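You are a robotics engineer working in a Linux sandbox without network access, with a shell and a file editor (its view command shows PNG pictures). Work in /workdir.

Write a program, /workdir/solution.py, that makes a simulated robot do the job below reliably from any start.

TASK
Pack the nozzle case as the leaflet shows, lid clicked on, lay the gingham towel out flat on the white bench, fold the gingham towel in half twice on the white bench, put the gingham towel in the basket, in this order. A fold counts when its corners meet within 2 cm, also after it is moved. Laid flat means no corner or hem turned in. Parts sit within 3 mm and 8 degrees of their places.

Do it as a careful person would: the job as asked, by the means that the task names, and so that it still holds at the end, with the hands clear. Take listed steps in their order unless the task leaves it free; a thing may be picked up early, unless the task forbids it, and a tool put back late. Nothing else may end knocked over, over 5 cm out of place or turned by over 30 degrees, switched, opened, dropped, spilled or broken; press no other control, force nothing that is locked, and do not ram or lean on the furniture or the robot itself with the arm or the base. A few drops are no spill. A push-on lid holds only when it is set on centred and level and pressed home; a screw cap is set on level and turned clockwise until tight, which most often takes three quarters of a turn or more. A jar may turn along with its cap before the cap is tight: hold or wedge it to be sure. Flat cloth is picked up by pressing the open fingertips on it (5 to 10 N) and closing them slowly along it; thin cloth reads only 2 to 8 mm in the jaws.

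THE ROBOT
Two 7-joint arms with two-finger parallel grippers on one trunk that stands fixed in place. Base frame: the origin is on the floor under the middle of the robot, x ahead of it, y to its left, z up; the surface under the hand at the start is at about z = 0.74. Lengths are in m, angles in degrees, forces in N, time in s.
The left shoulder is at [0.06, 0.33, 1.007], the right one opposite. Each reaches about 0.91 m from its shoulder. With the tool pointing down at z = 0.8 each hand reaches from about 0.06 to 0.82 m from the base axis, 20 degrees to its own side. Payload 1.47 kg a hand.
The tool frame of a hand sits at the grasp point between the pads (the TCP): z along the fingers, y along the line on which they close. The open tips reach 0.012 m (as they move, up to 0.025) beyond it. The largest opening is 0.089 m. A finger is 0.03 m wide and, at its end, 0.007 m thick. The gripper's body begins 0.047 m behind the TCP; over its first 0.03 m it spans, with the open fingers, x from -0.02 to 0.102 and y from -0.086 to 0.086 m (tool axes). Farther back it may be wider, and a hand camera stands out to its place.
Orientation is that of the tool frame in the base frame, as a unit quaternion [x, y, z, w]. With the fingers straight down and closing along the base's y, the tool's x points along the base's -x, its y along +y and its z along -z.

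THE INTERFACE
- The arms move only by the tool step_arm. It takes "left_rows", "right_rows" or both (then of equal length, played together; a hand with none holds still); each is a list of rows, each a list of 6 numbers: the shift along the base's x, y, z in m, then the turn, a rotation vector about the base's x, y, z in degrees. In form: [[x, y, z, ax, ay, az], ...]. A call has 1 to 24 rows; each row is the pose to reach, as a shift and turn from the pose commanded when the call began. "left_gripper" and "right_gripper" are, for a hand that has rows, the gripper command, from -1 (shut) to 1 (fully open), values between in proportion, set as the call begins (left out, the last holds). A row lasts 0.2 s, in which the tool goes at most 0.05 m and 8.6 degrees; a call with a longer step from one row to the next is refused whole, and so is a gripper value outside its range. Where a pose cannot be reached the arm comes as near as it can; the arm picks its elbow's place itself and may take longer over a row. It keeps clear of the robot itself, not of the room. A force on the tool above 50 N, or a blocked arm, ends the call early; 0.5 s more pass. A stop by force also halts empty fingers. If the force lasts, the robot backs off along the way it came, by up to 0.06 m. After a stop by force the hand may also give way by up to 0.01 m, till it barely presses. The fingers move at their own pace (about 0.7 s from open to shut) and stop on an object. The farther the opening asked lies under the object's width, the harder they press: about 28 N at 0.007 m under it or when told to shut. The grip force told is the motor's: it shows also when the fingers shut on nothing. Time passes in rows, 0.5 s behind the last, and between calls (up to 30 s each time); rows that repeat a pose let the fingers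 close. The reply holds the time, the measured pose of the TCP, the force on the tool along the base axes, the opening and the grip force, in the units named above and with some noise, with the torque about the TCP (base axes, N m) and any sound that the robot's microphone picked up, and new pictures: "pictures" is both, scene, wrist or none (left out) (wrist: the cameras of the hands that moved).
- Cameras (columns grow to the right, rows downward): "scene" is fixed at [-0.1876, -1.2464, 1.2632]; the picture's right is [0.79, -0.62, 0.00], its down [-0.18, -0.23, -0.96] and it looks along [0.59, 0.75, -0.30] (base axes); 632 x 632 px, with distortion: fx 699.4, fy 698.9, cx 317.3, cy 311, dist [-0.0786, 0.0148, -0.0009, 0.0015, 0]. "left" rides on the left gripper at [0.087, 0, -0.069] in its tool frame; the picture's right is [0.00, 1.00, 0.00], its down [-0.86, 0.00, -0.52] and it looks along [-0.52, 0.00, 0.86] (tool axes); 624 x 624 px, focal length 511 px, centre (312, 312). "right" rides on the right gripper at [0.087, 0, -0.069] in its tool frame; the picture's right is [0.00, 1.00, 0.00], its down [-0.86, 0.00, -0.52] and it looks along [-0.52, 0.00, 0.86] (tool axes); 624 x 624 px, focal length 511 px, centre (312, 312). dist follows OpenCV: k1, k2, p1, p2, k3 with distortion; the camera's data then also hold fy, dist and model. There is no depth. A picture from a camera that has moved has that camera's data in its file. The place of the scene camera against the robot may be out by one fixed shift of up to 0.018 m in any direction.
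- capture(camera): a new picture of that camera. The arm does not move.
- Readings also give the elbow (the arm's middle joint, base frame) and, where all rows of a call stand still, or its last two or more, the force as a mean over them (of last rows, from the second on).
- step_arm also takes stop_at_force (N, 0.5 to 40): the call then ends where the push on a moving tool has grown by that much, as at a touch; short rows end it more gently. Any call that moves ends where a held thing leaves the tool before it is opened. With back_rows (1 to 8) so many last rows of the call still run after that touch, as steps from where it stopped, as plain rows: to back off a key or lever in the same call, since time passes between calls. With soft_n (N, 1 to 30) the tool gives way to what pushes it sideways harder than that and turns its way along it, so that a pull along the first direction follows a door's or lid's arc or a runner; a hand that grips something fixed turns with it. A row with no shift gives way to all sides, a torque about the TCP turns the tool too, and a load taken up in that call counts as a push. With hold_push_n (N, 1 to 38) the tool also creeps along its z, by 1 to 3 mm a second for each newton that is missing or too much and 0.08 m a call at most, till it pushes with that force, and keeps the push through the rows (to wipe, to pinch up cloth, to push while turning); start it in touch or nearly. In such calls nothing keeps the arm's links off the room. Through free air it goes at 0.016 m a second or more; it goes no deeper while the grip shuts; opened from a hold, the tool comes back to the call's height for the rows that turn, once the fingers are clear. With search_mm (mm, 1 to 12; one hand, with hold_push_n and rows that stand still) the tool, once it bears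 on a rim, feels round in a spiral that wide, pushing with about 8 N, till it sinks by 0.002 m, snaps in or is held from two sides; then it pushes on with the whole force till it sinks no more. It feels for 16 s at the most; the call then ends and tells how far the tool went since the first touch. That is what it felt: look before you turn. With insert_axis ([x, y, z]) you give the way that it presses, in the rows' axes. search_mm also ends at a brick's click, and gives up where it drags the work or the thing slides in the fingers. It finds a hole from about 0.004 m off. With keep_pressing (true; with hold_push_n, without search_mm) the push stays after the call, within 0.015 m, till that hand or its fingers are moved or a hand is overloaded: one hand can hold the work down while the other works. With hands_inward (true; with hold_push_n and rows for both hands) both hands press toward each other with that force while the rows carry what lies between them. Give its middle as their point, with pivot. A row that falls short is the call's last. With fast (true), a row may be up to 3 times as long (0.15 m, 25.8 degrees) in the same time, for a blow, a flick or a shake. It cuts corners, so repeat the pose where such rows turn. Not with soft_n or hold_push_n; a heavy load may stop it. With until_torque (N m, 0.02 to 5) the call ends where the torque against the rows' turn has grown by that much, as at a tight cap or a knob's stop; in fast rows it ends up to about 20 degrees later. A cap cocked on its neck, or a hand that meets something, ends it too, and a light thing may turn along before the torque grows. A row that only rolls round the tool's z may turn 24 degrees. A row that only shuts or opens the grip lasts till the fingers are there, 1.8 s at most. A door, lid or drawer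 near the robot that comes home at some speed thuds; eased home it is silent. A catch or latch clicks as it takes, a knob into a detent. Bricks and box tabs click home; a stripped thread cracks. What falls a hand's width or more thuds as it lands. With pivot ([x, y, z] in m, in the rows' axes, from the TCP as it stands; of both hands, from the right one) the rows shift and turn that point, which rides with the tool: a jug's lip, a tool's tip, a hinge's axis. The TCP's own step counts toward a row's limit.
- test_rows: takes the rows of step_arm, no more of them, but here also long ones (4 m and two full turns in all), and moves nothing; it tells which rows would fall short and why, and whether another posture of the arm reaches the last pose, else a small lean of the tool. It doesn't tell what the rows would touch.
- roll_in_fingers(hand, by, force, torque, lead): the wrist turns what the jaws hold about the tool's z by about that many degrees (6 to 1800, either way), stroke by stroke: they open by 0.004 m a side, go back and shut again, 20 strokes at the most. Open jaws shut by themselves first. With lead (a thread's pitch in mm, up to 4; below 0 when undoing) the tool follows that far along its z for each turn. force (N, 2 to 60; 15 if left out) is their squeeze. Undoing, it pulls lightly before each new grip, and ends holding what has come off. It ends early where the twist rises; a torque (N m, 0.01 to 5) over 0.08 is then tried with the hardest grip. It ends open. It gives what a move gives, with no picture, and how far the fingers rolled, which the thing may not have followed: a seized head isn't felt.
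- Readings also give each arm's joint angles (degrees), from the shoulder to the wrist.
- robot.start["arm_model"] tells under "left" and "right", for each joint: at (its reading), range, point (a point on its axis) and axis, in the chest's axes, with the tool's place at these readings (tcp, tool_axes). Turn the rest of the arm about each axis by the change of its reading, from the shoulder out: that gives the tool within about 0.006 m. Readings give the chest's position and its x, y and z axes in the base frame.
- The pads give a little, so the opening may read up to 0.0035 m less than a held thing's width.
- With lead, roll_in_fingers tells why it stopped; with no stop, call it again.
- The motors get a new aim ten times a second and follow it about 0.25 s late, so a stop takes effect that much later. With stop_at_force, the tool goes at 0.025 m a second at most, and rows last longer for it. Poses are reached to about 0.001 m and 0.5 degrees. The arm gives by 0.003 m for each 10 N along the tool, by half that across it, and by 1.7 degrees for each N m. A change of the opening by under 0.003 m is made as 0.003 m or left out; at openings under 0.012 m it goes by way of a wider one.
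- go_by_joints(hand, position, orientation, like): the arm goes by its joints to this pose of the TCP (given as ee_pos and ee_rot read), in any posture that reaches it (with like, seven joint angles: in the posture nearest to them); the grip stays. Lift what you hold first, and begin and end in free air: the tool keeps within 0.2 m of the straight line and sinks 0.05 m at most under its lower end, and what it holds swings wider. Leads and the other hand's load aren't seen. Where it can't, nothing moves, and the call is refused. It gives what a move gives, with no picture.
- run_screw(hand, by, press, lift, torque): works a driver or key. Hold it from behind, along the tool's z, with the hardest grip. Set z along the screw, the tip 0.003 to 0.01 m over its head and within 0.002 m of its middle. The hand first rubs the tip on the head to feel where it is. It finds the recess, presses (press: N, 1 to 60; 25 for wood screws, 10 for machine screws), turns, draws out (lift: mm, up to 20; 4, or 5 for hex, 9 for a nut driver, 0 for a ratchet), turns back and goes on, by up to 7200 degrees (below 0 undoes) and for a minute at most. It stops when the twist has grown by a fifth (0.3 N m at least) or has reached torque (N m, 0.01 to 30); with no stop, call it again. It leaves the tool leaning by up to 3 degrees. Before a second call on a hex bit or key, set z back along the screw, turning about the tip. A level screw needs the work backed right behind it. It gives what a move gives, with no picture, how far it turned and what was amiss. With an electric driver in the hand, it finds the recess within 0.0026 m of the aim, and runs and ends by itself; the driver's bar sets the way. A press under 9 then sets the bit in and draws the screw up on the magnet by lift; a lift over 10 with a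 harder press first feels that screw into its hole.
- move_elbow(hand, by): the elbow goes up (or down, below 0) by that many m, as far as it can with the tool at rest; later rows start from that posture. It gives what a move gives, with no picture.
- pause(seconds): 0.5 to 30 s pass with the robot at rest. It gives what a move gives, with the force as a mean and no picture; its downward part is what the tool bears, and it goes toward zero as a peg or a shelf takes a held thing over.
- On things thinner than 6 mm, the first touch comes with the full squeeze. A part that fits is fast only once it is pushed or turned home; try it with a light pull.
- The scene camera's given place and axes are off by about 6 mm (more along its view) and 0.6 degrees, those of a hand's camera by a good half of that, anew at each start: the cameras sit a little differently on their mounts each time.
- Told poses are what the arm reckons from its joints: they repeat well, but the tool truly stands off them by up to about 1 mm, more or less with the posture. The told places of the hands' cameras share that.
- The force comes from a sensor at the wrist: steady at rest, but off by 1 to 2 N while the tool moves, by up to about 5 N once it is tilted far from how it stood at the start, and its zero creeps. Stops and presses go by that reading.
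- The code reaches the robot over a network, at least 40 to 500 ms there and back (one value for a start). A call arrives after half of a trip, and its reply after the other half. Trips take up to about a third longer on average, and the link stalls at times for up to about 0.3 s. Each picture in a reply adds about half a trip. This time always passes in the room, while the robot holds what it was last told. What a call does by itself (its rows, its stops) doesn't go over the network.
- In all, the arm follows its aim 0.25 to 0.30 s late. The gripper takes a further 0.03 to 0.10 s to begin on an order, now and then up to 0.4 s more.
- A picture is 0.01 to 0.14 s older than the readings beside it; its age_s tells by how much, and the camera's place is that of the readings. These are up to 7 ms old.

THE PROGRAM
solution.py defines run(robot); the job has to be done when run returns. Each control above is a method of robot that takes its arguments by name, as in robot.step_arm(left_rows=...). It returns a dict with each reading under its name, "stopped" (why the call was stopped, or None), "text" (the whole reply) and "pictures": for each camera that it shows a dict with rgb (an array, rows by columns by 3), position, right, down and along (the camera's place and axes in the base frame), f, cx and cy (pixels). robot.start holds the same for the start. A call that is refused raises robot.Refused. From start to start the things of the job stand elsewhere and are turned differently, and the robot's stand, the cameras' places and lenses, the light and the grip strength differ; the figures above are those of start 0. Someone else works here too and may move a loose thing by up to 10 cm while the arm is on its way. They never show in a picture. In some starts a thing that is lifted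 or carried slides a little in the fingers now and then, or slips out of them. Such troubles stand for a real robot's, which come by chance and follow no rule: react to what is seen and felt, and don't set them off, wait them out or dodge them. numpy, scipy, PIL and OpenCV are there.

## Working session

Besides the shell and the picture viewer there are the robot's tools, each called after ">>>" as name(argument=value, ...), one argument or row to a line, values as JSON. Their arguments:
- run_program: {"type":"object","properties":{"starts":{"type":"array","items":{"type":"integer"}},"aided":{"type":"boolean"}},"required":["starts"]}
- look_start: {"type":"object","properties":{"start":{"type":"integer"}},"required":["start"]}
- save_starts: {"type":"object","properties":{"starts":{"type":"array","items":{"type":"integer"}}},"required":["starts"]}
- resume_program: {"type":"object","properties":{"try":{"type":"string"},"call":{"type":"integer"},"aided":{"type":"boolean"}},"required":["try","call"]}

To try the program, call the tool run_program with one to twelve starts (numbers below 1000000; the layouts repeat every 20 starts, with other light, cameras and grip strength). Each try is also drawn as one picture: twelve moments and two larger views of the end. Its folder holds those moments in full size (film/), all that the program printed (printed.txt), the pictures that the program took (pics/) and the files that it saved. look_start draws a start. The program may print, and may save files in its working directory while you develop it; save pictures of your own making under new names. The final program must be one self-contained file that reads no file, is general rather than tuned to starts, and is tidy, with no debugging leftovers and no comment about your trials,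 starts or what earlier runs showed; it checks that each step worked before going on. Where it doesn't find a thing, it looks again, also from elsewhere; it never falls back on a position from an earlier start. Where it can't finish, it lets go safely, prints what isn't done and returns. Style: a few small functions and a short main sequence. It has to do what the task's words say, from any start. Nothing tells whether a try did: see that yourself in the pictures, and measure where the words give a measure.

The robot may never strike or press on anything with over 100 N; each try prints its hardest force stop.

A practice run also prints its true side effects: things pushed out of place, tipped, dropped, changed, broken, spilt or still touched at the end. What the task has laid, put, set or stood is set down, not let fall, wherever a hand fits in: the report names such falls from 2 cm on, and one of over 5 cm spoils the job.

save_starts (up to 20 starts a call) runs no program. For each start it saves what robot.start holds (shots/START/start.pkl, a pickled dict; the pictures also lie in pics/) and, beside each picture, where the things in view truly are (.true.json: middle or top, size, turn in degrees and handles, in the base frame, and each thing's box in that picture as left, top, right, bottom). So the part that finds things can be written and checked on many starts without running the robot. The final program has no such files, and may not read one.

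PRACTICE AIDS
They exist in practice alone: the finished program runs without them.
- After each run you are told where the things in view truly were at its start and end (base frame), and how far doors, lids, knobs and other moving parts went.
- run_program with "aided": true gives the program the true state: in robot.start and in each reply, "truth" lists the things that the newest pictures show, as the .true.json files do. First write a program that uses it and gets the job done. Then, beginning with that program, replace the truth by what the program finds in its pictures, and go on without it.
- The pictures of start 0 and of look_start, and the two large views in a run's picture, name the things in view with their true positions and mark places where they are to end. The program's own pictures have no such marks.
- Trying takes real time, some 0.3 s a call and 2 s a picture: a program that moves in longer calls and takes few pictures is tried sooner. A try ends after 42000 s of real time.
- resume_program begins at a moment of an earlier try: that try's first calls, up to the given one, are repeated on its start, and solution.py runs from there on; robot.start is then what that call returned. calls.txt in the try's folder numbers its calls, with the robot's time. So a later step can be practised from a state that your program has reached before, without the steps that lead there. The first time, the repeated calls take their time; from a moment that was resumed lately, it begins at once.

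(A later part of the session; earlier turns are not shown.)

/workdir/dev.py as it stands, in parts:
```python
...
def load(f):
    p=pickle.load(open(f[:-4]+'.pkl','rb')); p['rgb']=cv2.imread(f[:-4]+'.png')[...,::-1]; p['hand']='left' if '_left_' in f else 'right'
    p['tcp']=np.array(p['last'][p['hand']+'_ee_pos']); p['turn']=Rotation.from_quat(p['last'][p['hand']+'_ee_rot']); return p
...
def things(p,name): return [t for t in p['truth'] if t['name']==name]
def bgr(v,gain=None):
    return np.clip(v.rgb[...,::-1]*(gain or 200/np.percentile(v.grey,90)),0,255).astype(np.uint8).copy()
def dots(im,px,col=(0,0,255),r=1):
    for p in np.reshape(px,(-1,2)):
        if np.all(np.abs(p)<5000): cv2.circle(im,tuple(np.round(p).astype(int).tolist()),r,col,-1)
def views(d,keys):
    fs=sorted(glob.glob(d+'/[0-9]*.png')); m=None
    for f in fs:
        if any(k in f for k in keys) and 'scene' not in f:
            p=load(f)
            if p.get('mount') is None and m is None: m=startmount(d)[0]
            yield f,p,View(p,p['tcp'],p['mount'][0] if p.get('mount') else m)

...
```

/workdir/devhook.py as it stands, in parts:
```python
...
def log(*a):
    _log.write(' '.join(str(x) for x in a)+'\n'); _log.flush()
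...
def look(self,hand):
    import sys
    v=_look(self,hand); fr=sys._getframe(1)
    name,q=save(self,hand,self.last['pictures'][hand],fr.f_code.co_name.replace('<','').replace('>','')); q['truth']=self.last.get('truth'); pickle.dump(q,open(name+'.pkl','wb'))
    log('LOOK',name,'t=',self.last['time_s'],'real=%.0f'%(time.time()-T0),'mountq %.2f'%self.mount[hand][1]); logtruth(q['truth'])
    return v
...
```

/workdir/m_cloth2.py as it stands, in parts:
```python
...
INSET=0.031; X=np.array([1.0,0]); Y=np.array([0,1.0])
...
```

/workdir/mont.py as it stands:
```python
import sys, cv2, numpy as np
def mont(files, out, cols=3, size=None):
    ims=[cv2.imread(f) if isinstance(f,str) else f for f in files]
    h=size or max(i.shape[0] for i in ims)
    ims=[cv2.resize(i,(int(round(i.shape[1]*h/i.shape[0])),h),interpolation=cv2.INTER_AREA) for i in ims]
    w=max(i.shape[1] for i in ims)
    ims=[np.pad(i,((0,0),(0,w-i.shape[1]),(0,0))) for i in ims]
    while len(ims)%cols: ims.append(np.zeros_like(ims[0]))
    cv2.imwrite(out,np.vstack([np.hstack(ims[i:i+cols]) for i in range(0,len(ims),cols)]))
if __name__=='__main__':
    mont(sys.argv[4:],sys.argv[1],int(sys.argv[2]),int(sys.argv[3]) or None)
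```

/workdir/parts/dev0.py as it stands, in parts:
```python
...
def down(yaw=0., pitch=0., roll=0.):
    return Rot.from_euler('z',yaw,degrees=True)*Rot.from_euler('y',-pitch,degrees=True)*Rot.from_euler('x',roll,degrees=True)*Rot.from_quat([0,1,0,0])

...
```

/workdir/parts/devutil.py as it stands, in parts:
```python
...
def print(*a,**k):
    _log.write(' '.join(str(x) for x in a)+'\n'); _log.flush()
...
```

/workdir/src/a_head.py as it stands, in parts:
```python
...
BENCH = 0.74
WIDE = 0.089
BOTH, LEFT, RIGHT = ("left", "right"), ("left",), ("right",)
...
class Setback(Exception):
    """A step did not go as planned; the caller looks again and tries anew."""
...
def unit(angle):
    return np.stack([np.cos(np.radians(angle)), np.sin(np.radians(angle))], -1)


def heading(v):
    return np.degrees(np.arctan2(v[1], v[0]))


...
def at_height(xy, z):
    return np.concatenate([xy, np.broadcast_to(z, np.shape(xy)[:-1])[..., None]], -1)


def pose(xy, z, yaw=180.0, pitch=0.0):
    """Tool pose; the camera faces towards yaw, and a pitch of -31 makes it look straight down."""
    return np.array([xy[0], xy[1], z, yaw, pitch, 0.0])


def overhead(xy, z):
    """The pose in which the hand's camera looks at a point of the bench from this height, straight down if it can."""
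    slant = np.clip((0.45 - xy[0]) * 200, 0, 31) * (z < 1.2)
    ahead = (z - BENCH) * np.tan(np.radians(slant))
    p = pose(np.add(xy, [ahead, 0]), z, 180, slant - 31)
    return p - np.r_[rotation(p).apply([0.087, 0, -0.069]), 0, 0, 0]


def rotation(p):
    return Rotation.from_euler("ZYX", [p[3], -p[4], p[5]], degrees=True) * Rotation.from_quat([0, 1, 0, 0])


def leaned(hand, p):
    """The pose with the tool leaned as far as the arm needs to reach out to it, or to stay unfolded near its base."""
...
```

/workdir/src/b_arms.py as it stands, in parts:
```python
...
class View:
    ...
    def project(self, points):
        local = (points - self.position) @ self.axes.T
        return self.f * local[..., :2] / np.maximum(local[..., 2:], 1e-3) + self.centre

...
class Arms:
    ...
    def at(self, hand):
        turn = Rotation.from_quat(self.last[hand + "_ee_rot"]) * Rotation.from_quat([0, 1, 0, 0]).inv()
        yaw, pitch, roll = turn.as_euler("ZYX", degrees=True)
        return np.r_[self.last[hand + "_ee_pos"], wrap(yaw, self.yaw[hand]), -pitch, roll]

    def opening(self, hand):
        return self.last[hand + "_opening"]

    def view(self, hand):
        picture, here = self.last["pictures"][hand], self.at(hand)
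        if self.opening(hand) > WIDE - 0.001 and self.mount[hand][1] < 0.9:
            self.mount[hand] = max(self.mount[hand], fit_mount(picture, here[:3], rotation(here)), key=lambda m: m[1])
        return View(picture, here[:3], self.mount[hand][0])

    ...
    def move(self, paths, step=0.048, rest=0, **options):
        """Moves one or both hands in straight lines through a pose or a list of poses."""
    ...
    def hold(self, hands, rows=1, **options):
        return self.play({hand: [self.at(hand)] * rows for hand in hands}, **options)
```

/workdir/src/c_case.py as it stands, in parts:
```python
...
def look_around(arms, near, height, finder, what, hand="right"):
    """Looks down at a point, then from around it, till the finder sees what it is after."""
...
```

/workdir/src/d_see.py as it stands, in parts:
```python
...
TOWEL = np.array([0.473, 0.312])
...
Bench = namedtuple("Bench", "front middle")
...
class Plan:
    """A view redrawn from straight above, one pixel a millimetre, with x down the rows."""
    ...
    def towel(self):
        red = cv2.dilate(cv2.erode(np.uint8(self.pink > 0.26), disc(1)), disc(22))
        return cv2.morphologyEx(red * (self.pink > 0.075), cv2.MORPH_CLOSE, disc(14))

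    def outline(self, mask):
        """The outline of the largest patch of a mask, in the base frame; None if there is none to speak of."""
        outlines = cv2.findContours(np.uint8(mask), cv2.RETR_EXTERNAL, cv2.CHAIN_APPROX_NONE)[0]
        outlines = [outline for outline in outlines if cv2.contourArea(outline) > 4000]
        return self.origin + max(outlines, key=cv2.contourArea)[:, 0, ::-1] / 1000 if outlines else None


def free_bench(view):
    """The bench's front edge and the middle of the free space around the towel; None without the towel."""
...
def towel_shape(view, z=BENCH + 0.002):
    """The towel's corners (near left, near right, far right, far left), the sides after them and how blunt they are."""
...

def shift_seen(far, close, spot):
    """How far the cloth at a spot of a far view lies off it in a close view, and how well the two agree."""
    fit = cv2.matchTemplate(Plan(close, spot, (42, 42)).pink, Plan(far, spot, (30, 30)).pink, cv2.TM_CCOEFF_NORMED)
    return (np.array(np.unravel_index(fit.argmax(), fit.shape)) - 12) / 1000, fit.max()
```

View /workdir/v/a.png

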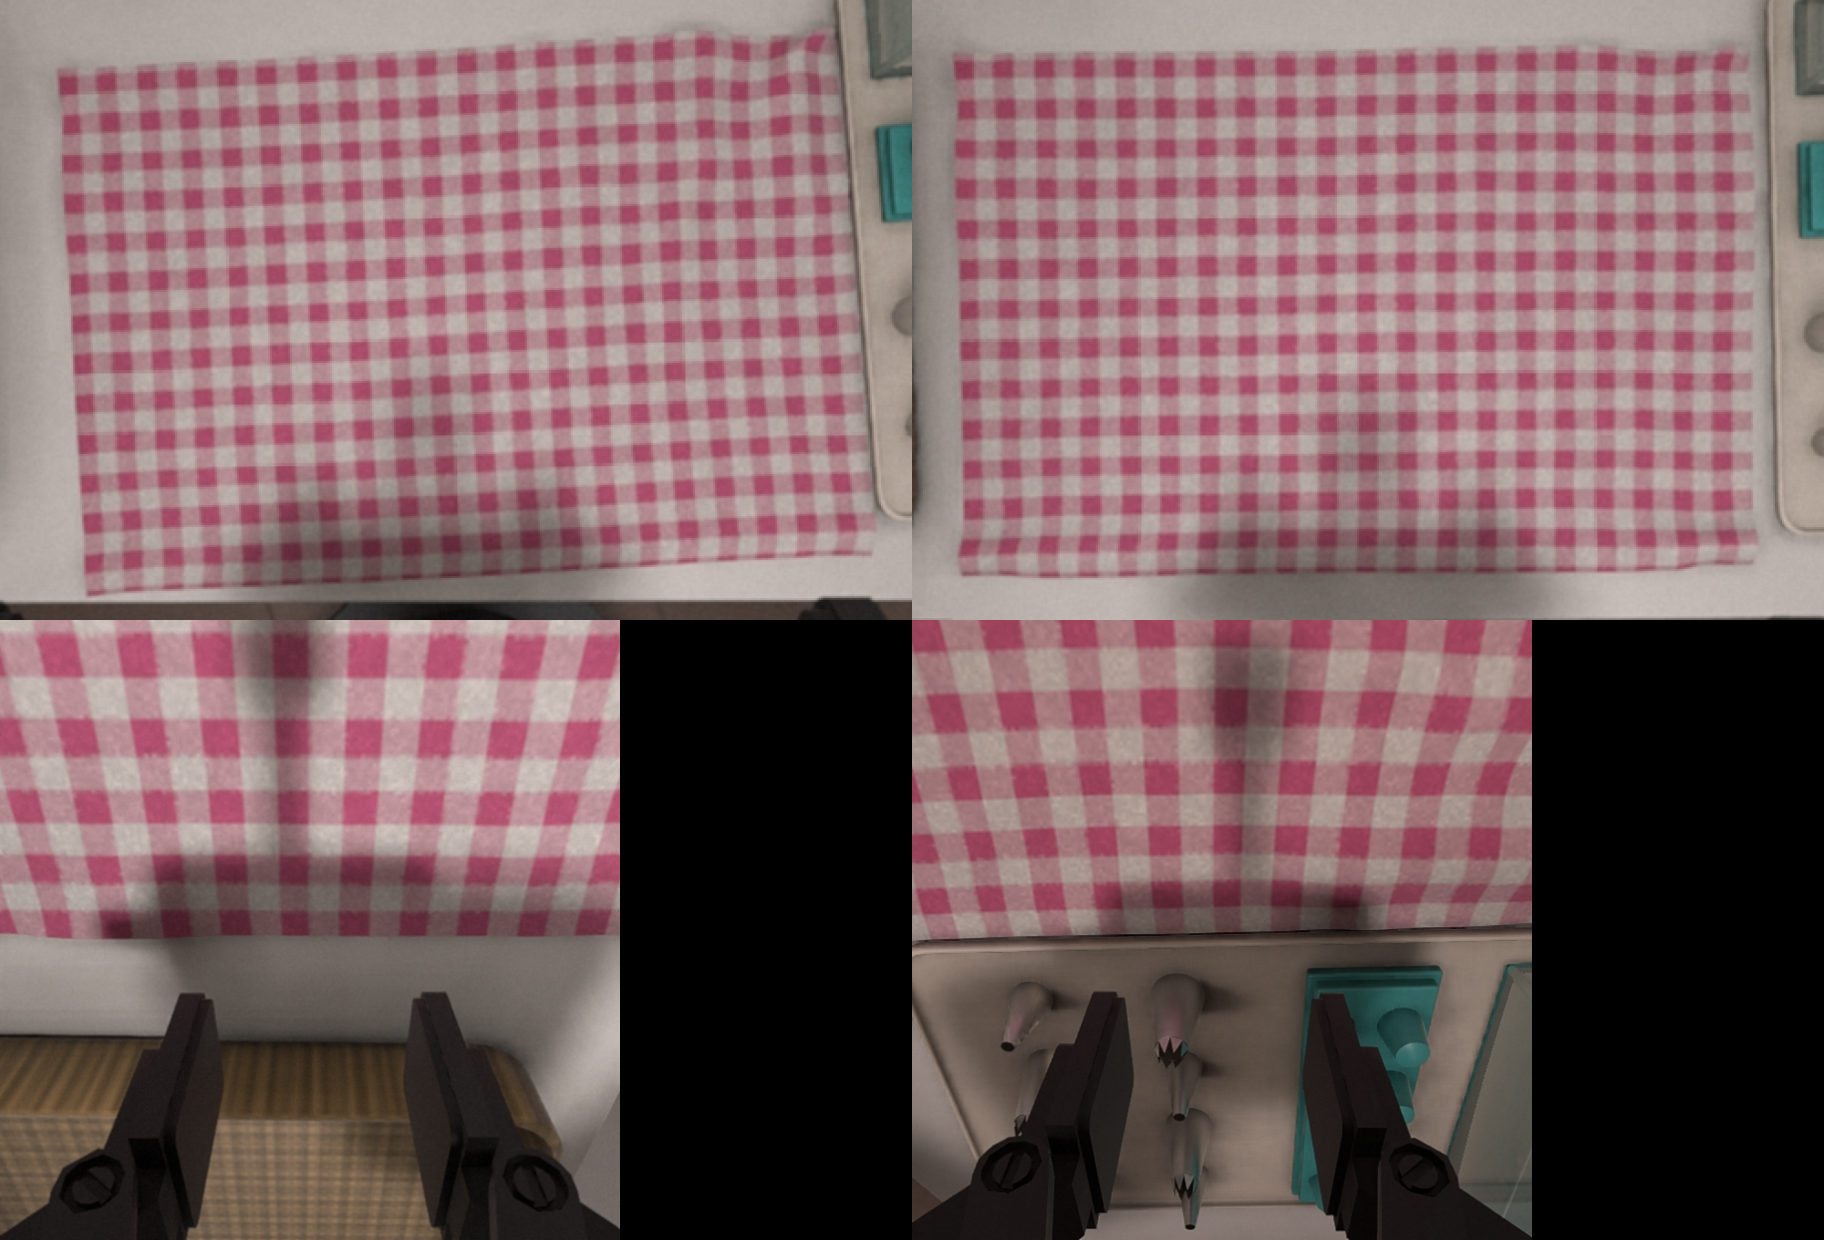

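```bash
cd /workdir && python3 - <<'E'
import pickle,json,glob,numpy as np
L=pickle.load(open('layouts.pkl','rb'))
for s in range(20):
    l=L[s]; lf=None
    for f in glob.glob(f'shots/{s}/**/*.true.json',recursive=True)+glob.glob(f'shots/{s+20}/**/*.true.json',recursive=True):
        T=json.load(open(f)); T=T if isinstance(T,list) else T[list(T)[-1]]
        for t in T:
            if 'leaf' in t['name']: lf=t
    m=(l['tray']+l['basket'])/2
    print(s,'f %.3f m %.3f gap %.3f'%(l['front'],m,l['basket']-l['tray']),'B',np.round(l['B'].get('top',l['B'].get('centre'))[:2],3),l['B']['yaw'],'leaf',lf and (np.round(np.array(lf['centre'])-[l['front'],m,0],3)[:2],lf['yaw']))
E
cat m_dry.py | head -60
```

```text
0 f 0.256 m 0.068 gap 0.555 B [0.435 0.471] -93.0 leaf (array([0.527, 0.018]), -85.0)
1 f 0.306 m 0.050 gap 0.580 B [0.504 0.457] -90.0 leaf None
2 f 0.306 m 0.000 gap 0.504 B [0.489 0.397] -79.0 leaf (array([0.545, 0.082]), -89.0)
3 f 0.256 m 0.000 gap 0.570 B [0.452 0.423] -82.0 leaf (array([0.536, 0.028]), -95.0)
4 f 0.256 m -0.053 gap 0.557 B [0.484 0.351] -87.0 leaf (array([0.5  , 0.023]), -81.0)
5 f 0.306 m -0.010 gap 0.549 B [0.323 0.409] -79.0 leaf (array([ 0.51 , -0.016]), -82.0)
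6 f 0.256 m 0.174 gap 0.545 B [0.476 0.564] -90.0 leaf (array([ 0.517, -0.009]), -100.0)
7 f 0.256 m 0.118 gap 0.500 B [0.471 0.506] -98.0 leaf (array([0.522, 0.043]), -90.0)
8 f 0.256 m 0.086 gap 0.541 B [0.427 0.479] -92.0 leaf None
9 f 0.306 m 0.002 gap 0.540 B [0.512 0.389] -90.0 leaf (array([0.511, 0.022]), -92.0)
10 f 0.306 m 0.071 gap 0.493 B [0.479 0.448] -85.0 leaf (array([0.499, 0.008]), -83.0)
11 f 0.256 m 0.064 gap 0.499 B [0.441 0.454] -99.0 leaf (array([0.524, 0.046]), -105.0)
12 f 0.356 m 0.009 gap 0.515 B [0.534 0.402] -83.0 leaf None
13 f 0.206 m -0.014 gap 0.530 B [0.399 0.371] -89.0 leaf (array([ 0.51 , -0.027]), -84.0)
14 f 0.406 m 0.095 gap 0.559 B [0.591 0.497] -88.0 leaf None
15 f 0.256 m 0.093 gap 0.556 B [0.471 0.496] -87.0 leaf (array([ 0.557, -0.031]), -88.0)
16 f 0.356 m -0.037 gap 0.496 B [0.541 0.351] -99.0 leaf (array([ 0.545, -0.004]), -83.0)
17 f 0.306 m 0.080 gap 0.504 B [0.499 0.455] -88.0 leaf (array([0.554, 0.028]), -93.0)
18 f 0.206 m 0.133 gap 0.550 B [0.413 0.528] -89.0 leaf (array([ 0.508, -0.019]), -99.0)
19 f 0.256 m 0.099 gap 0.569 B [0.451 0.504] -91.0 leaf (array([0.53 , 0.026]), -101.0)
DRY=False
trace('free_bench','find_basket','shift_seen')
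def state(arms,bench,tag):
    view=overview(arms,bench); s=towel_shape(view)
    if DRY: return view,None
    log('STATE',tag,np.round(s.sides*1000).astype(int).tolist(),np.round(s.angles).astype(int).tolist(),'%.3f'%(s.area/TOWEL.prod())); return view,s
def fake(bench,x0,dx,dy,y=None):
    y=bench.middle if y is None else y
    return Shape(np.array([[x0,y+dy/2],[x0,y-dy/2],[x0+dx,y-dy/2],[x0+dx,y+dy/2]]),np.array([dy,dx,dy,dx]),np.full(4,90),dx*dy)
def spread(arms,bench,view,s,mode):
    along,across,turn=edge_of(*s.corners[:2]); f,m=bench
    if s.area<0.6*TOWEL.prod():
        grip={'left':pose(s.corners[0]+[0,-0.011],CLOTH,180),'right':pose(s.corners[1]+[0.004,0.004],CLOTH,180)}; turn0=0
    else:
        grip={'left':pose(s.corners[0]+0.012*(across-along),CLOTH,90+turn),'right':pose(s.corners[1]+0.012*(across+along),CLOTH,270+turn)}
    hover(arms,view,grip,0.04); pinch(arms,grip,0.04,0.0008)
    turn=edge_of(grip['left'][:2],grip['right'][:2])[2]; gap=np.linalg.norm(grip['left'][:2]-grip['right'][:2])-0.02
    high={h:pose((f+0.22,m+k*gap/2),1.085,round(grip[h][3]/90)*90) for h,k in zip(BOTH,(1,-1))}
    arms.move({h:[by_tips(h,grip[h],0.05),by_tips(h,high[h])] for h in BOTH})
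    grip=stretch(arms,high); log('GAP %.0f'%((grip['left'][1]-grip['right'][1])*1000)); scene(arms,'taut')
    far,near=np.array([f+0.385,m]),np.array([f+0.055,m])
    if mode=='flip': grip=lay(arms,grip,0.3,np.array([max(f+0.02,0.29),m]),np.array([f+0.34,m]),step=0.045)
    elif mode=='fast': grip=lay(arms,grip,0.3,far,near,step=0.09,fast=True)
    else: grip=lay(arms,grip,0.3,far,near,step=0.048)
    release(arms,grip)
def is_flat(s): return np.all(s.angles<112) and np.all(s.sides>np.tile(TOWEL,2)-[0.018,0.013,0.018,0.013])
def fold1(arms,bench,view,s,width,fast):
    f,m=bench; ml,mr=s.corners[[0,3]].mean(0),s.corners[[1,2]].mean(0); along,across,turn=edge_of(ml,mr)
    grip={'left':pose(ml-0.018*along,CLOTH,90+turn),'right':pose(mr+0.018*along,CLOTH,270+turn)}
    hover(arms,view,grip,width); pinch(arms,grip,width,0.0008); scene(arms,'pinched1')
    c=(ml+mr)/2; grip=carry(arms,grip,[(*c,CLOTH+0.02,0),(*c,BENCH+0.19,0)],step=0.035)
    end=np.array([np.clip(0.36,f+0.06,f+0.15),m])
    release(arms,lay(arms,grip,0.156,end+[0.235,0],end,-turn,**({'step':0.08,'fast':True} if fast else {'step':0.045})))
def fold2(arms,bench,view,s,width,two,fast):
    f,m=bench; near,far=s.corners[:2].mean(0),s.corners[2:].mean(0); along,across,turn=edge_of(s.corners[[0,3]].mean(0),s.corners[[1,2]].mean(0)); c=(near+far)/2
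    side=1 if c[1]<0.03 else -1; d=np.linalg.norm(far-near)/2-0.02
    if two:
        a,b=('left','right')[::side]
        grip={a:pose(c+d*across,CLOTH+0.003,180+turn,10),b:pose(c-d*across,CLOTH+0.006,180+turn,-25)}
        arms.move({h:by_tips(h,grip[h]+[0,0.13*k,0,0,0,0],0.13) for h,k in zip(BOTH,(1,-1))})
    else: grip={'left':pose(c,CLOTH,180+turn)}; side=1
    hover(arms,view,grip,width); pinch(arms,grip,width,0.0008); scene(arms,'pinched2')
    y=np.clip(0.02,m-0.12,m+0.12)
    grip=carry(arms,grip,[(*c,CLOTH+0.02,0),(*c,BENCH+0.28,0),(f+0.25,y,BENCH+0.28,90*side-turn)],step=0.04,rest=2); scene(arms,'hang2')
    end=np.array([f+0.06,y])
    grip=lay(arms,grip,0.236,end+[0.32,0],end,**({'step':0.08,'fast':True} if fast else {'step':0.045})); release(arms,grip)
    if two: arms.move({h:arms.at(h)+[0,0.1*k,0.05,0,0,0] for h,k in zip(BOTH,(1,-1))})
    return y
def to_basket(arms,bench,view,s,B,mode):
    along,across,turn=edge_of(*s.corners[:2]); c=s.corners[:2].mean(0)
    grip={'left':pose(c+[0.004,-0.002,0.01][mode]*across,CLOTH+0.002,90+turn)}
    hover(arms,view,grip,0.04); scene(arms,'lip')
    if mode==1: pinch(arms,grip,0.04,0.0008,push=3)
    else:
        reach(arms,grip,[0.03,0.002]); arms.hold(LEFT,width=0.02); arms.hold(LEFT,rows=2,width=0)
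    u=unit(B[2]); b=B[:2]; c=grip['left'][:2]
    grip=carry(arms,grip,[(*c,CLOTH+0.02,0),(*c+0.1*across,BENCH+0.2,0),(*c+0.12*across,1.06,0)],step=0.035); scene(arms,'lifted')
    def at(d,z,roll): return by_tips('left',np.r_[b+d*u,z,90+B[2],0,roll])
    arms.move({'left':[at(-0.12,1.06,ROLL),at(-0.19,1.05,ROLL),at(-0.19,0.99,ROLL)]},step=0.035,rest=2); scene(arms,'rim')
    arms.move({'left':[at(-0.1,0.97,ROLL/2),at(0,0.88,0),at(0.08,0.79,-ROLL/2),at(0.115,0.762,-ROLL/2)]},step=0.035); scene(arms,'in')
```

```bash
cd /workdir && cat > t_tip.py <<'E'
from dev import *
import re,ast
def corner_seen(view,spot,outward,z):
    plan=Plan(view,spot,(60,60),z); m=plan.towel(); pts=plan.origin+np.argwhere(m)/1000
    pts=pts[np.linalg.norm(pts-spot,axis=1)<0.045]
    return pts[np.argmax(pts@unit(outward))]
ims=[]
for d in sorted(glob.glob('runs/01[45]_start*')):
    V=list(views(d,['overview','hover'])); k=[i for i,(f,p,v) in enumerate(V) if 'hover' in f][:2]
    if len(k)<2: continue
    ov=V[k[0]-1]; C=np.array(things(ov[1],'gingham towel')[0]['own_corners']); s=towel_shape(ov[2])
    L=open(d+'/log.txt').read().split('\n'); sh=[l for l in L if 'w0.000' in l and 'hold_push' in l][0]
    P=[np.array(ast.literal_eval(x)) for x in re.findall(r'[lr](\[[^\]]*\])y',sh)]; o=re.findall(r' o(\d\S+)',sh); g=([l for l in L if l.startswith('GAP')]+[''])[0]
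    out=[d[-3:],g]
    for j,(i,c,w) in enumerate(zip(k,(3,2),(135,225))):
        f,p,v=V[i]; q=corner_seen(v,s.corners[j],w,0.742)
        out+=['| ov',((s.corners[j]-C[c,:2])*1000).round(),'close',((q-C[c,:2])*1000).round(),'pinch',((P[j]-C[c])[:2]*1000).round(),o[j]]
        if len(ims)<8:
            im=bgr(v); dots(im,v.project(C[c]),(0,255,0),4); dots(im,v.project(at_height(q,0.742)),(255,0,0),4); ims.append(im)
    print(*out)
mont(ims,'v/a.png',4,470)
E
python3 t_tip.py
```

```text
412 GAP 370 | ov [3. 8.] close [-9.  2.] pinch [-5. -8.] 1.5 | ov [5. 5.] close [4. 5.] pinch [11.  5.] 4.8
413 GAP 459 | ov [2. 5.] close [-9.  2.] pinch [ -7. -10.] 1.6 | ov [1. 3.] close [3. 4.] pinch [-7. 14.] 1.2
414 GAP 372 | ov [0. 4.] close [-10.   2.] pinch [-6. -8.] 1.7 | ov [1. 3.] close [3. 5.] pinch [7. 8.] 3.6
415  | ov [0. 8.] close [-10.   2.] pinch [-6. -9.] 1.5 | ov [1. 6.] close [5. 3.] pinch [-6. 18.] 0.0
416 GAP 370 | ov [7. 8.] close [-8.  2.] pinch [-6. -9.] 1.7 | ov [5. 4.] close [4. 4.] pinch [9. 9.] 4.0
417 GAP 370 | ov [2. 4.] close [-9.  2.] pinch [ -6. -10.] 1.6 | ov [4. 2.] close [3. 4.] pinch [9. 7.] 4.0
418 GAP 371 | ov [4. 8.] close [-3.  7.] pinch [ -5. -10.] 1.6 | ov [5. 5.] close [3. 4.] pinch [11. 10.] 6.4
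419 GAP 371 | ov [1. 8.] close [-6.  6.] pinch [-7. -9.] 1.7 | ov [2. 7.] close [2. 4.] pinch [ 7. 13.] 2.0
420 GAP 372 | ov [1. 1.] close [-9.  1.] pinch [ -7. -11.] 1.6 | ov [ 1. -1.] close [5. 4.] pinch [13.  5.] 2.3
421  | ov [3. 6.] close [-9.  2.] pinch [-5. -9.] 1.5 | ov [5. 4.] close [3. 5.] pinch [13.  3.] 0.0
422  | ov [2. 7.] close [-9.  1.] pinch [-5. -9.] 1.6 | ov [-0.  3.] close [4. 3.] pinch [-6. 11.] 0.6
423  | ov [3. 2.] close [-8.  3.] pinch [ -8. -11.] 1.2 | ov [3. 2.] close [4. 4.] pinch [8. 7.] 2.4Traceback (most recent call last):
  File "/workdir/t_tip.py", line 16, in <module>
    f,p,v=V[i]; q=corner_seen(v,s.corners[j],w,0.742)
                  ~~~~~~~~~~~^^^^^^^^^^^^^^^^^^^^^^^^
  File "/workdir/t_tip.py", line 6, in corner_seen
    return pts[np.argmax(pts@unit(outward))]
               ~~~~~~~~~^^^^^^^^^^^^^^^^^^^
    return _wrapfunc(a, 'argmax', axis=axis, out=out, **kwds)
    return bound(*args, **kwds)
ValueError: attempt to get argmax of an empty sequence
```

View /workdir/v/a.png

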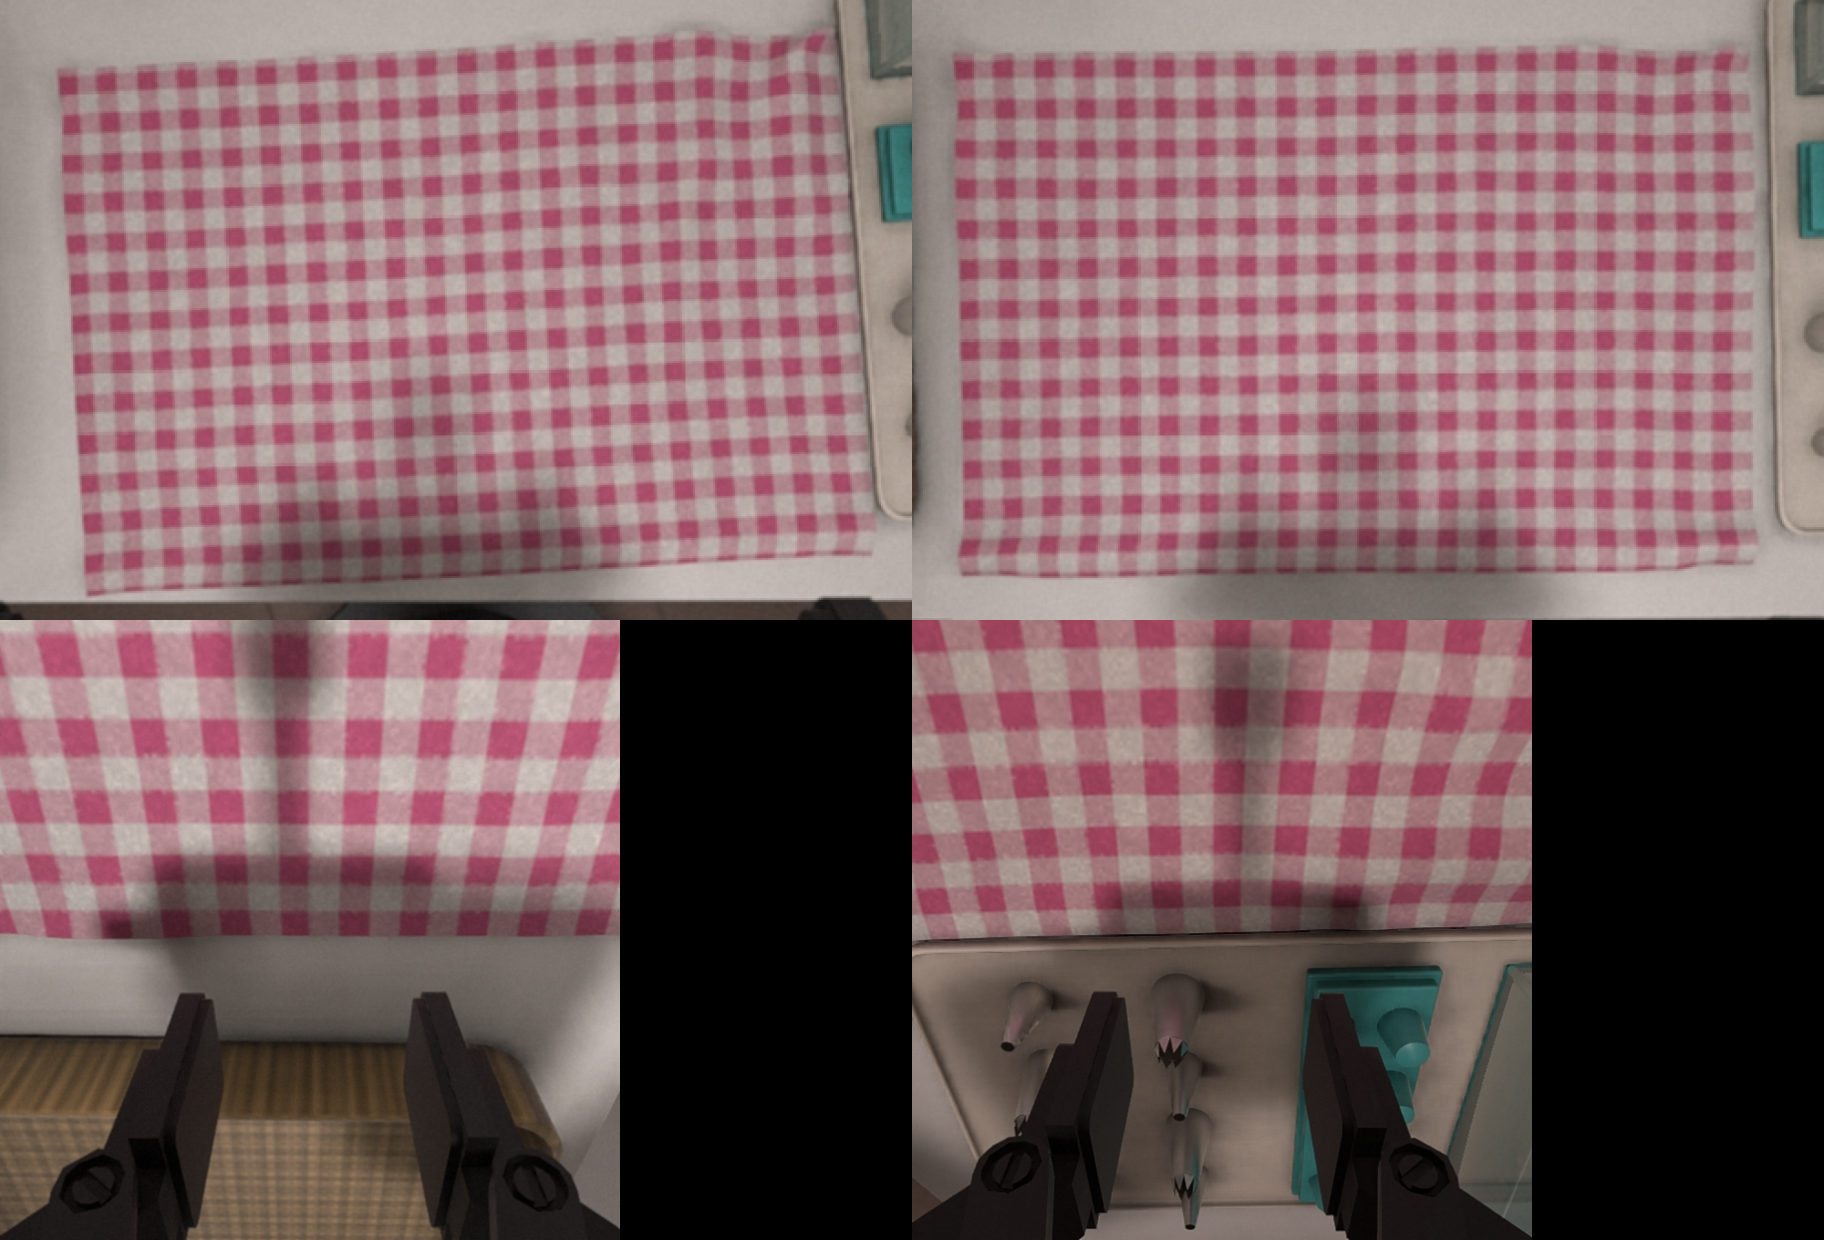

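```bash
cd /workdir && cp -r src src_bak_015 && python3 - <<'E'
s=open('src/d_see.py').read()
s=s.replace('''    def outline(self, mask):
        """The outline of the largest patch of a mask, in the base frame; None if there is none to speak of."""
        outlines = cv2.findContours(np.uint8(mask), cv2.RETR_EXTERNAL, cv2.CHAIN_APPROX_NONE)[0]
        outlines = [outline for outline in outlines if cv2.contourArea(outline) > 4000]''','''    def outline(self, mask):
        """The outline of the largest patch of a mask, in the base frame; None if there is none to speak of."""
        outlines = cv2.findContours(np.uint8(mask), cv2.RETR_EXTERNAL, cv2.CHAIN_APPROX_NONE)[0]
        outlines = [outline for outline in outlines if cv2.contourArea(outline) > 0.01 * mask.size]''')
s=s.replace('''def shift_seen(far, close, spot):
    """How far the cloth at a spot of a far view lies off it in a close view, and how well the two agree."""
    fit = cv2.matchTemplate(Plan(close, spot, (42, 42)).pink, Plan(far, spot, (30, 30)).pink, cv2.TM_CCOEFF_NORMED)
    return (np.array(np.unravel_index(fit.argmax(), fit.shape)) - 12) / 1000, fit.max()
''','''def corner_shift(close, corner, outward):
    """How far a corner of the towel lies off its expected place in a close view; None if it is not there."""
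    plan = Plan(close, corner, (60, 60))
    outline = plan.outline(plan.towel())
    if outline is not None:
        out = (outline - corner) @ unit(outward) - np.maximum(np.linalg.norm(outline - corner, axis=1) - 0.03, 0) / 2
        shift = outline[out > out.max() - 0.0015].mean(0) - corner
        return shift if np.linalg.norm(shift) < 0.025 else None


def weave_shift(close, far, spot):
    """How far the checks at a spot of a far view lie off it in a close view; None unless the two agree."""
    fit = cv2.matchTemplate(Plan(close, spot, (41, 41)).pink, Plan(far, spot, (30, 30)).pink, cv2.TM_CCOEFF_NORMED)
    return (np.array(np.unravel_index(fit.argmax(), fit.shape)) - 11) / 1000 if fit.max() > 0.7 else None
''')
open('src/d_see.py','w').write(s)
E
cat > src/e_towel.py <<'E'
# ---------------------------------------------------------------- handling cloth; a grip holds each hand's fingertip pose

FINGER, CLOTH = 0.0245, BENCH + 0.005
OUTER = {"left": 1, "right": -1}
NEAR, FAR = 1, -1
AHEAD = np.array([1.0, 0.0])


def by_tips(hand, p, lift=0.0):
    """The pose of the TCP that puts the fingertips at a pose, or that much over it."""
    q = leaned(hand, p + [0, 0, lift + FINGER, 0, 0, 0])
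    return np.r_[p[:3] + [0, 0, lift] - rotation(q).apply([0, 0, FINGER]), q[3:]]


def reach(arms, grip, lifts, **options):
    return arms.move({hand: [by_tips(hand, p, lift) for lift in lifts] for hand, p in grip.items()}, **options)


def middle_of(grip):
    return np.mean(list(grip.values()), 0)[:2]


def carry(arms, grip, stops, **options):
    """Moves the hands as one through stops: x, y and z of their middle, and its turn. Returns the new grip."""
    middle = np.mean(list(grip.values()), 0)[:3]
    way = np.array([np.r_[middle, 0], *stops])
    way = np.vstack([np.linspace(a, b, int(abs(b[3] - a[3]) / 14) + 2)[1:] for a, b in zip(way, way[1:])])
    turns = Rotation.from_euler("z", way[:, 3:], degrees=True)
    paths = {hand: np.c_[way[:, :3] + turns.apply(p[:3] - middle), way[:, 3] + p[3], np.tile(p[4:], (len(way), 1))]
             for hand, p in grip.items()}
    arms.move({hand: [by_tips(hand, p) for p in path] for hand, path in paths.items()}, **options)
    return {hand: path[-1] for hand, path in paths.items()}


def overview(arms, bench):
    """The left hand's view of the whole free space, with the right hand out of its way."""
    arms.move({"left": overhead((bench.front + 0.11, bench.middle), 1.3),
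               "right": pose((max(bench.front + 0.12, 0.4), bench.middle - 0.46), 0.92)}, width=WIDE)
    return arms.look("left")


def find_bench(arms):
    bench = Bench(0.3, 0.05)
    for _ in range(4):
        guess, bench = bench, free_bench(overview(arms, bench))
        if bench is None:
            bench = look_around(arms, np.add(guess, [0.2, 0]), 0.5, free_bench, "towel", "left")[0]
        if np.abs(np.subtract(guess, bench)).max() < 0.03:
            break
    return bench


def hover(arms, grip, width, shift_of):
    """Brings the open hands over their spots and corrects these by a close look."""
    reach(arms, grip, [0.08], width=width)
    arms.hold(grip, pictures="wrist")
    for hand, p in grip.items():
        shift = shift_of(hand, arms.view(hand))
        if shift is None:
            raise Setback("the towel is not where it was seen")
        p[:2] += shift


def touch_down(arms, grip, **options):
    reach(arms, grip, [0.047], **options)
    reach(arms, grip, [0], step=0.005, stop_at_force=4)
    if max(arms.at(hand)[2] for hand in grip) > CLOTH + FINGER + 0.02:
        raise Setback("something is in the way")


def pinch(arms, grip, width, least):
    """Presses the open fingertips on the cloth and slowly draws it up between them."""
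    touch_down(arms, grip)
    arms.hold(grip, rows=3, hold_push_n=6)
    for step in [*np.arange(width - 0.012, 0.0115, -0.012), 0]:
        arms.hold(grip, rows=1 if step else 2, hold_push_n=6, width=step)
    if min(arms.opening(hand) for hand in grip) < least:
        raise Setback("missed the towel")


def release(arms, grip):
    arms.hold(grip, width=0.025)
    reach(arms, grip, [0.07])


def stretch(arms, grip):
    """Moves the hands apart till the edge between them is just taut."""
    def pull():
        arms.hold(BOTH, rows=3)
        return (arms.last["right_contact_force"][1] - arms.last["left_contact_force"][1]) / 2

    def spaced(gap):
        return {hand: np.r_[p[0], middle_of(grip)[1] + OUTER[hand] * gap / 2, p[2:]] for hand, p in grip.items()}
    slack = pull()
    reach(arms, spaced(0.48), [0], step=0.01, stop_at_force=3)
    gap = arms.at("left")[1] - arms.at("right")[1]
    while pull() - slack > 1.2 and gap > 0.2:
        gap -= 0.008
        reach(arms, spaced(gap), [0])
    return spaced(gap)


def lay(arms, grip, length, end, way, turn=0.0, drag=0.02):
    """Lands the foot of the hanging cloth and draws it out flat along a way, the hands ending at end."""
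    grip = carry(arms, grip, [(*end - (length + drag + 0.05) * way, BENCH + length + 0.03, turn)], step=0.04, rest=2)
    stops = [(length + drag - 0.02, length - 0.015), (0.04, 0.025), (0, 0.007)]
    return carry(arms, grip, [(*end - back * way, BENCH + up, 0) for back, up in stops], step=0.04)


# ---------------------------------------------------------------- spreading and folding the towel

def hem(shape, side):
    """The near or far hem: its corner for each hand, and its turn."""
    left, right = shape.corners[[0, 1] if side == NEAR else [3, 2]]
    return {"left": left, "right": right}, heading(left - right) - 90


def inside(shape, side, across, along):
    """A grip that closes across the hem, inside both of its corners."""
    corners, turn = hem(shape, side)
    return {hand: pose(corner + side * across * unit(turn) - OUTER[hand] * along * unit(turn + 90), CLOTH,
                       180 - 90 * OUTER[hand] + turn) for hand, corner in corners.items()}


def flaw(shape, side):
    """How much is turned in along the near or far hem."""
    first = 0 if side == NEAR else 2
    return max(shape.blunt[first:first + 2].max(), (TOWEL[0] - shape.sides[first]) / 3)


def spread(arms, bench, shape, side, flip):
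    """Hangs the towel from the corners of a hem and lays it down, turned over or not; returns where that hem ends."""
    corners, turn = hem(shape, side)
    grip, heaped = inside(shape, side, 0.012, 0.012), shape.area < 0.6
    if heaped:
        grip, turn = {hand: pose(c + [0.004 * side, -0.009 * OUTER[hand]], CLOTH) for hand, c in corners.items()}, 0
    hover(arms, grip, 0.04, lambda hand, view: corner_shift(view, corners[hand], turn + OUTER[hand] * (90 + 45 * side)))
    pinch(arms, grip, 0.04, 0.001)
    gap = np.linalg.norm(grip["left"][:2] - grip["right"][:2]) - 0.02
    high = {hand: pose((bench.front + 0.22, bench.middle + OUTER[hand] * gap / 2), 1.075, p[3] - turn, -15 * heaped)
            for hand, p in grip.items()}
    arms.move({hand: [by_tips(hand, grip[hand], 0.05), by_tips(hand, high[hand])] for hand in BOTH})
    grip = stretch(arms, high)
    bunched = (0.45 - grip["left"][1] + grip["right"][1]) * np.sign(arms.opening("right") - arms.opening("left"))
    way = side if flip else -side
    end = (bench.front + (0.335 if way > 0 else 0.055), bench.middle + np.clip(0.3 * bunched, -0.025, 0.025))
    release(arms, lay(arms, grip, 0.285, np.array(end), way * AHEAD))
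    return -way


def smooth(arms, shape, side):
    """Wipes a hem out to each corner in turn, while the other hand holds it down."""
    ends = inside(shape, side, 0.011, 0.012)
    touch_down(arms, inside(shape, side, 0.011, 0.09), width=0)
    for hand, other in (BOTH, BOTH[::-1]):
        arms.hold([other], rows=3, hold_push_n=9, keep_pressing=True)
        arms.hold([hand], rows=3, hold_push_n=3)
        arms.move({hand: np.r_[ends[hand][:2], arms.at(hand)[2:]]}, step=0.012, hold_push_n=3)
    arms.hold(RIGHT, rows=2, hold_push_n=9)
    reach(arms, ends, [0.07])


def fold(arms, bench, view, shape, layers):
    """Lifts the towel along its middle from near to far, so that its halves hang together, and lays them down."""
    near, far = shape.corners[:2].mean(0), shape.corners[2:].mean(0)
    turn, side = heading(far - near), 1 if far[1] < 0.6 * (far[0] - 0.5) else -1
    inset = 0.1 * (far - near)
    grip = dict(zip(BOTH[::side], (pose(far - inset, CLOTH, 180 + turn, -8), pose(near + inset, CLOTH, 180 + turn, -8))))
    reach(arms, {hand: p + [0, 0.12 * OUTER[hand], 0, 0, 0, 0] for hand, p in grip.items()}, [0.13], width=0.045)
    hover(arms, grip, 0.045, lambda hand, close: weave_shift(close, view, grip[hand][:2]))
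    pinch(arms, grip, 0.045, 0.0016 * layers)
    length, here = TOWEL[layers - 1] / 2 - 0.02, middle_of(grip)
    end = np.array([np.clip(0.36, bench.front + 0.06, bench.front + 0.08 * layers),
                    np.clip(0.03, bench.middle - 0.06, bench.middle + 0.06)])
    grip = carry(arms, grip, [(*here, CLOTH + 0.02, 0), (*here, BENCH + length + 0.035, 0),
                              (bench.front + 0.22, end[1], BENCH + length + 0.035, 90 * side - turn)], step=0.035)
    grip = lay(arms, grip, length, end, -AHEAD, drag=0.05)
    release(arms, grip)
    reach(arms, {hand: p + [0, 0.1 * OUTER[hand], 0, 0, 0, 0] for hand, p in grip.items()}, [0.12])
    return side


def to_basket(arms, view, shape, side, basket):
    """Takes the folded towel by its left or right end and draws it into the basket."""
    near, far = shape.corners[[0, 3] if side > 0 else [1, 2]]
    turn = heading(far - near)
    inward = -side * unit(turn + 90)
    grip = {"left": pose((near + far) / 2 + INSET * inward, CLOTH + 0.004, 180 + turn)}
    hover(arms, grip, OPEN, lambda hand, close: weave_shift(close, view, grip[hand][:2]))
    pinch(arms, grip, OPEN, 0.004)
    here, along = middle_of(grip), unit(basket[2])
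    grip = carry(arms, grip, [(*here, CLOTH + 0.03, 0), (*here + 0.06 * inward, BENCH + 0.2, 0), (*here + 0.06 * inward, 1.03, 0),
                              (*basket[:2] + 0.085 * along, 1.03, basket[2] + 90 * side - turn)], step=0.035, rest=2)
    stops = [(0.09, 0.985), (0.125, 0.97), (0.085, 0.935), (-0.06, 0.775), (-0.095, 0.756)]
    release(arms, carry(arms, grip, [(*basket[:2] + ahead * along, z, 0) for ahead, z in stops], step=0.03))


E
cat > t_tip.py <<'E'
from dev import *
for d in sorted(glob.glob('runs/014_start*')):
    V=list(views(d,['overview','hover'])); k=[i for i,(f,p,v) in enumerate(V) if 'hover' in f]
    out=[d[-3:]]
    for r in range(0,min(len(k),4),2):
        ov=V[k[r]-1]; C=np.array(things(ov[1],'gingham towel')[0]['own_corners'])[:,:2]; s=towel_shape(ov[2])
        for j,w in enumerate((135,225)):
            f,p,v=V[k[r+j]]; q=corner_shift(v,s.corners[j],w); c=C[np.argmin(np.linalg.norm(C-s.corners[j],axis=1))]
            out+=[None if q is None else ((s.corners[j]+q-c)*1000).round()]
    print(*out)
E
python3 t_tip.py
```

```text
412 [-5.  6.] [5. 4.] [ 3. -2.] [4. 1.]
413 [-5.  5.] [4. 5.]
414 [-5.  6.] [5. 5.] [-0. -2.] [1. 3.]
415 [-5.  6.] [6. 4.]
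416 [-5.  5.] [5. 4.] [ 3. -3.] [ -7. -42.]
417 [-5.  5.] [4. 4.] [ 0. -2.] [-1.  4.]
418 [-4.  5.] [4. 3.] [ 2. -2.] [6. 3.]
419 [-5.  6.] [4. 4.] [ 1. -2.] [5. 1.]
420 [-6.  4.] [6. 5.] [ 1. -2.] [  7. -32.]
421 [-3.  7.] [5. 4.]
422 [-5.  5.] [5. 4.]
423 [-6.  5.] [5. 4.]
```

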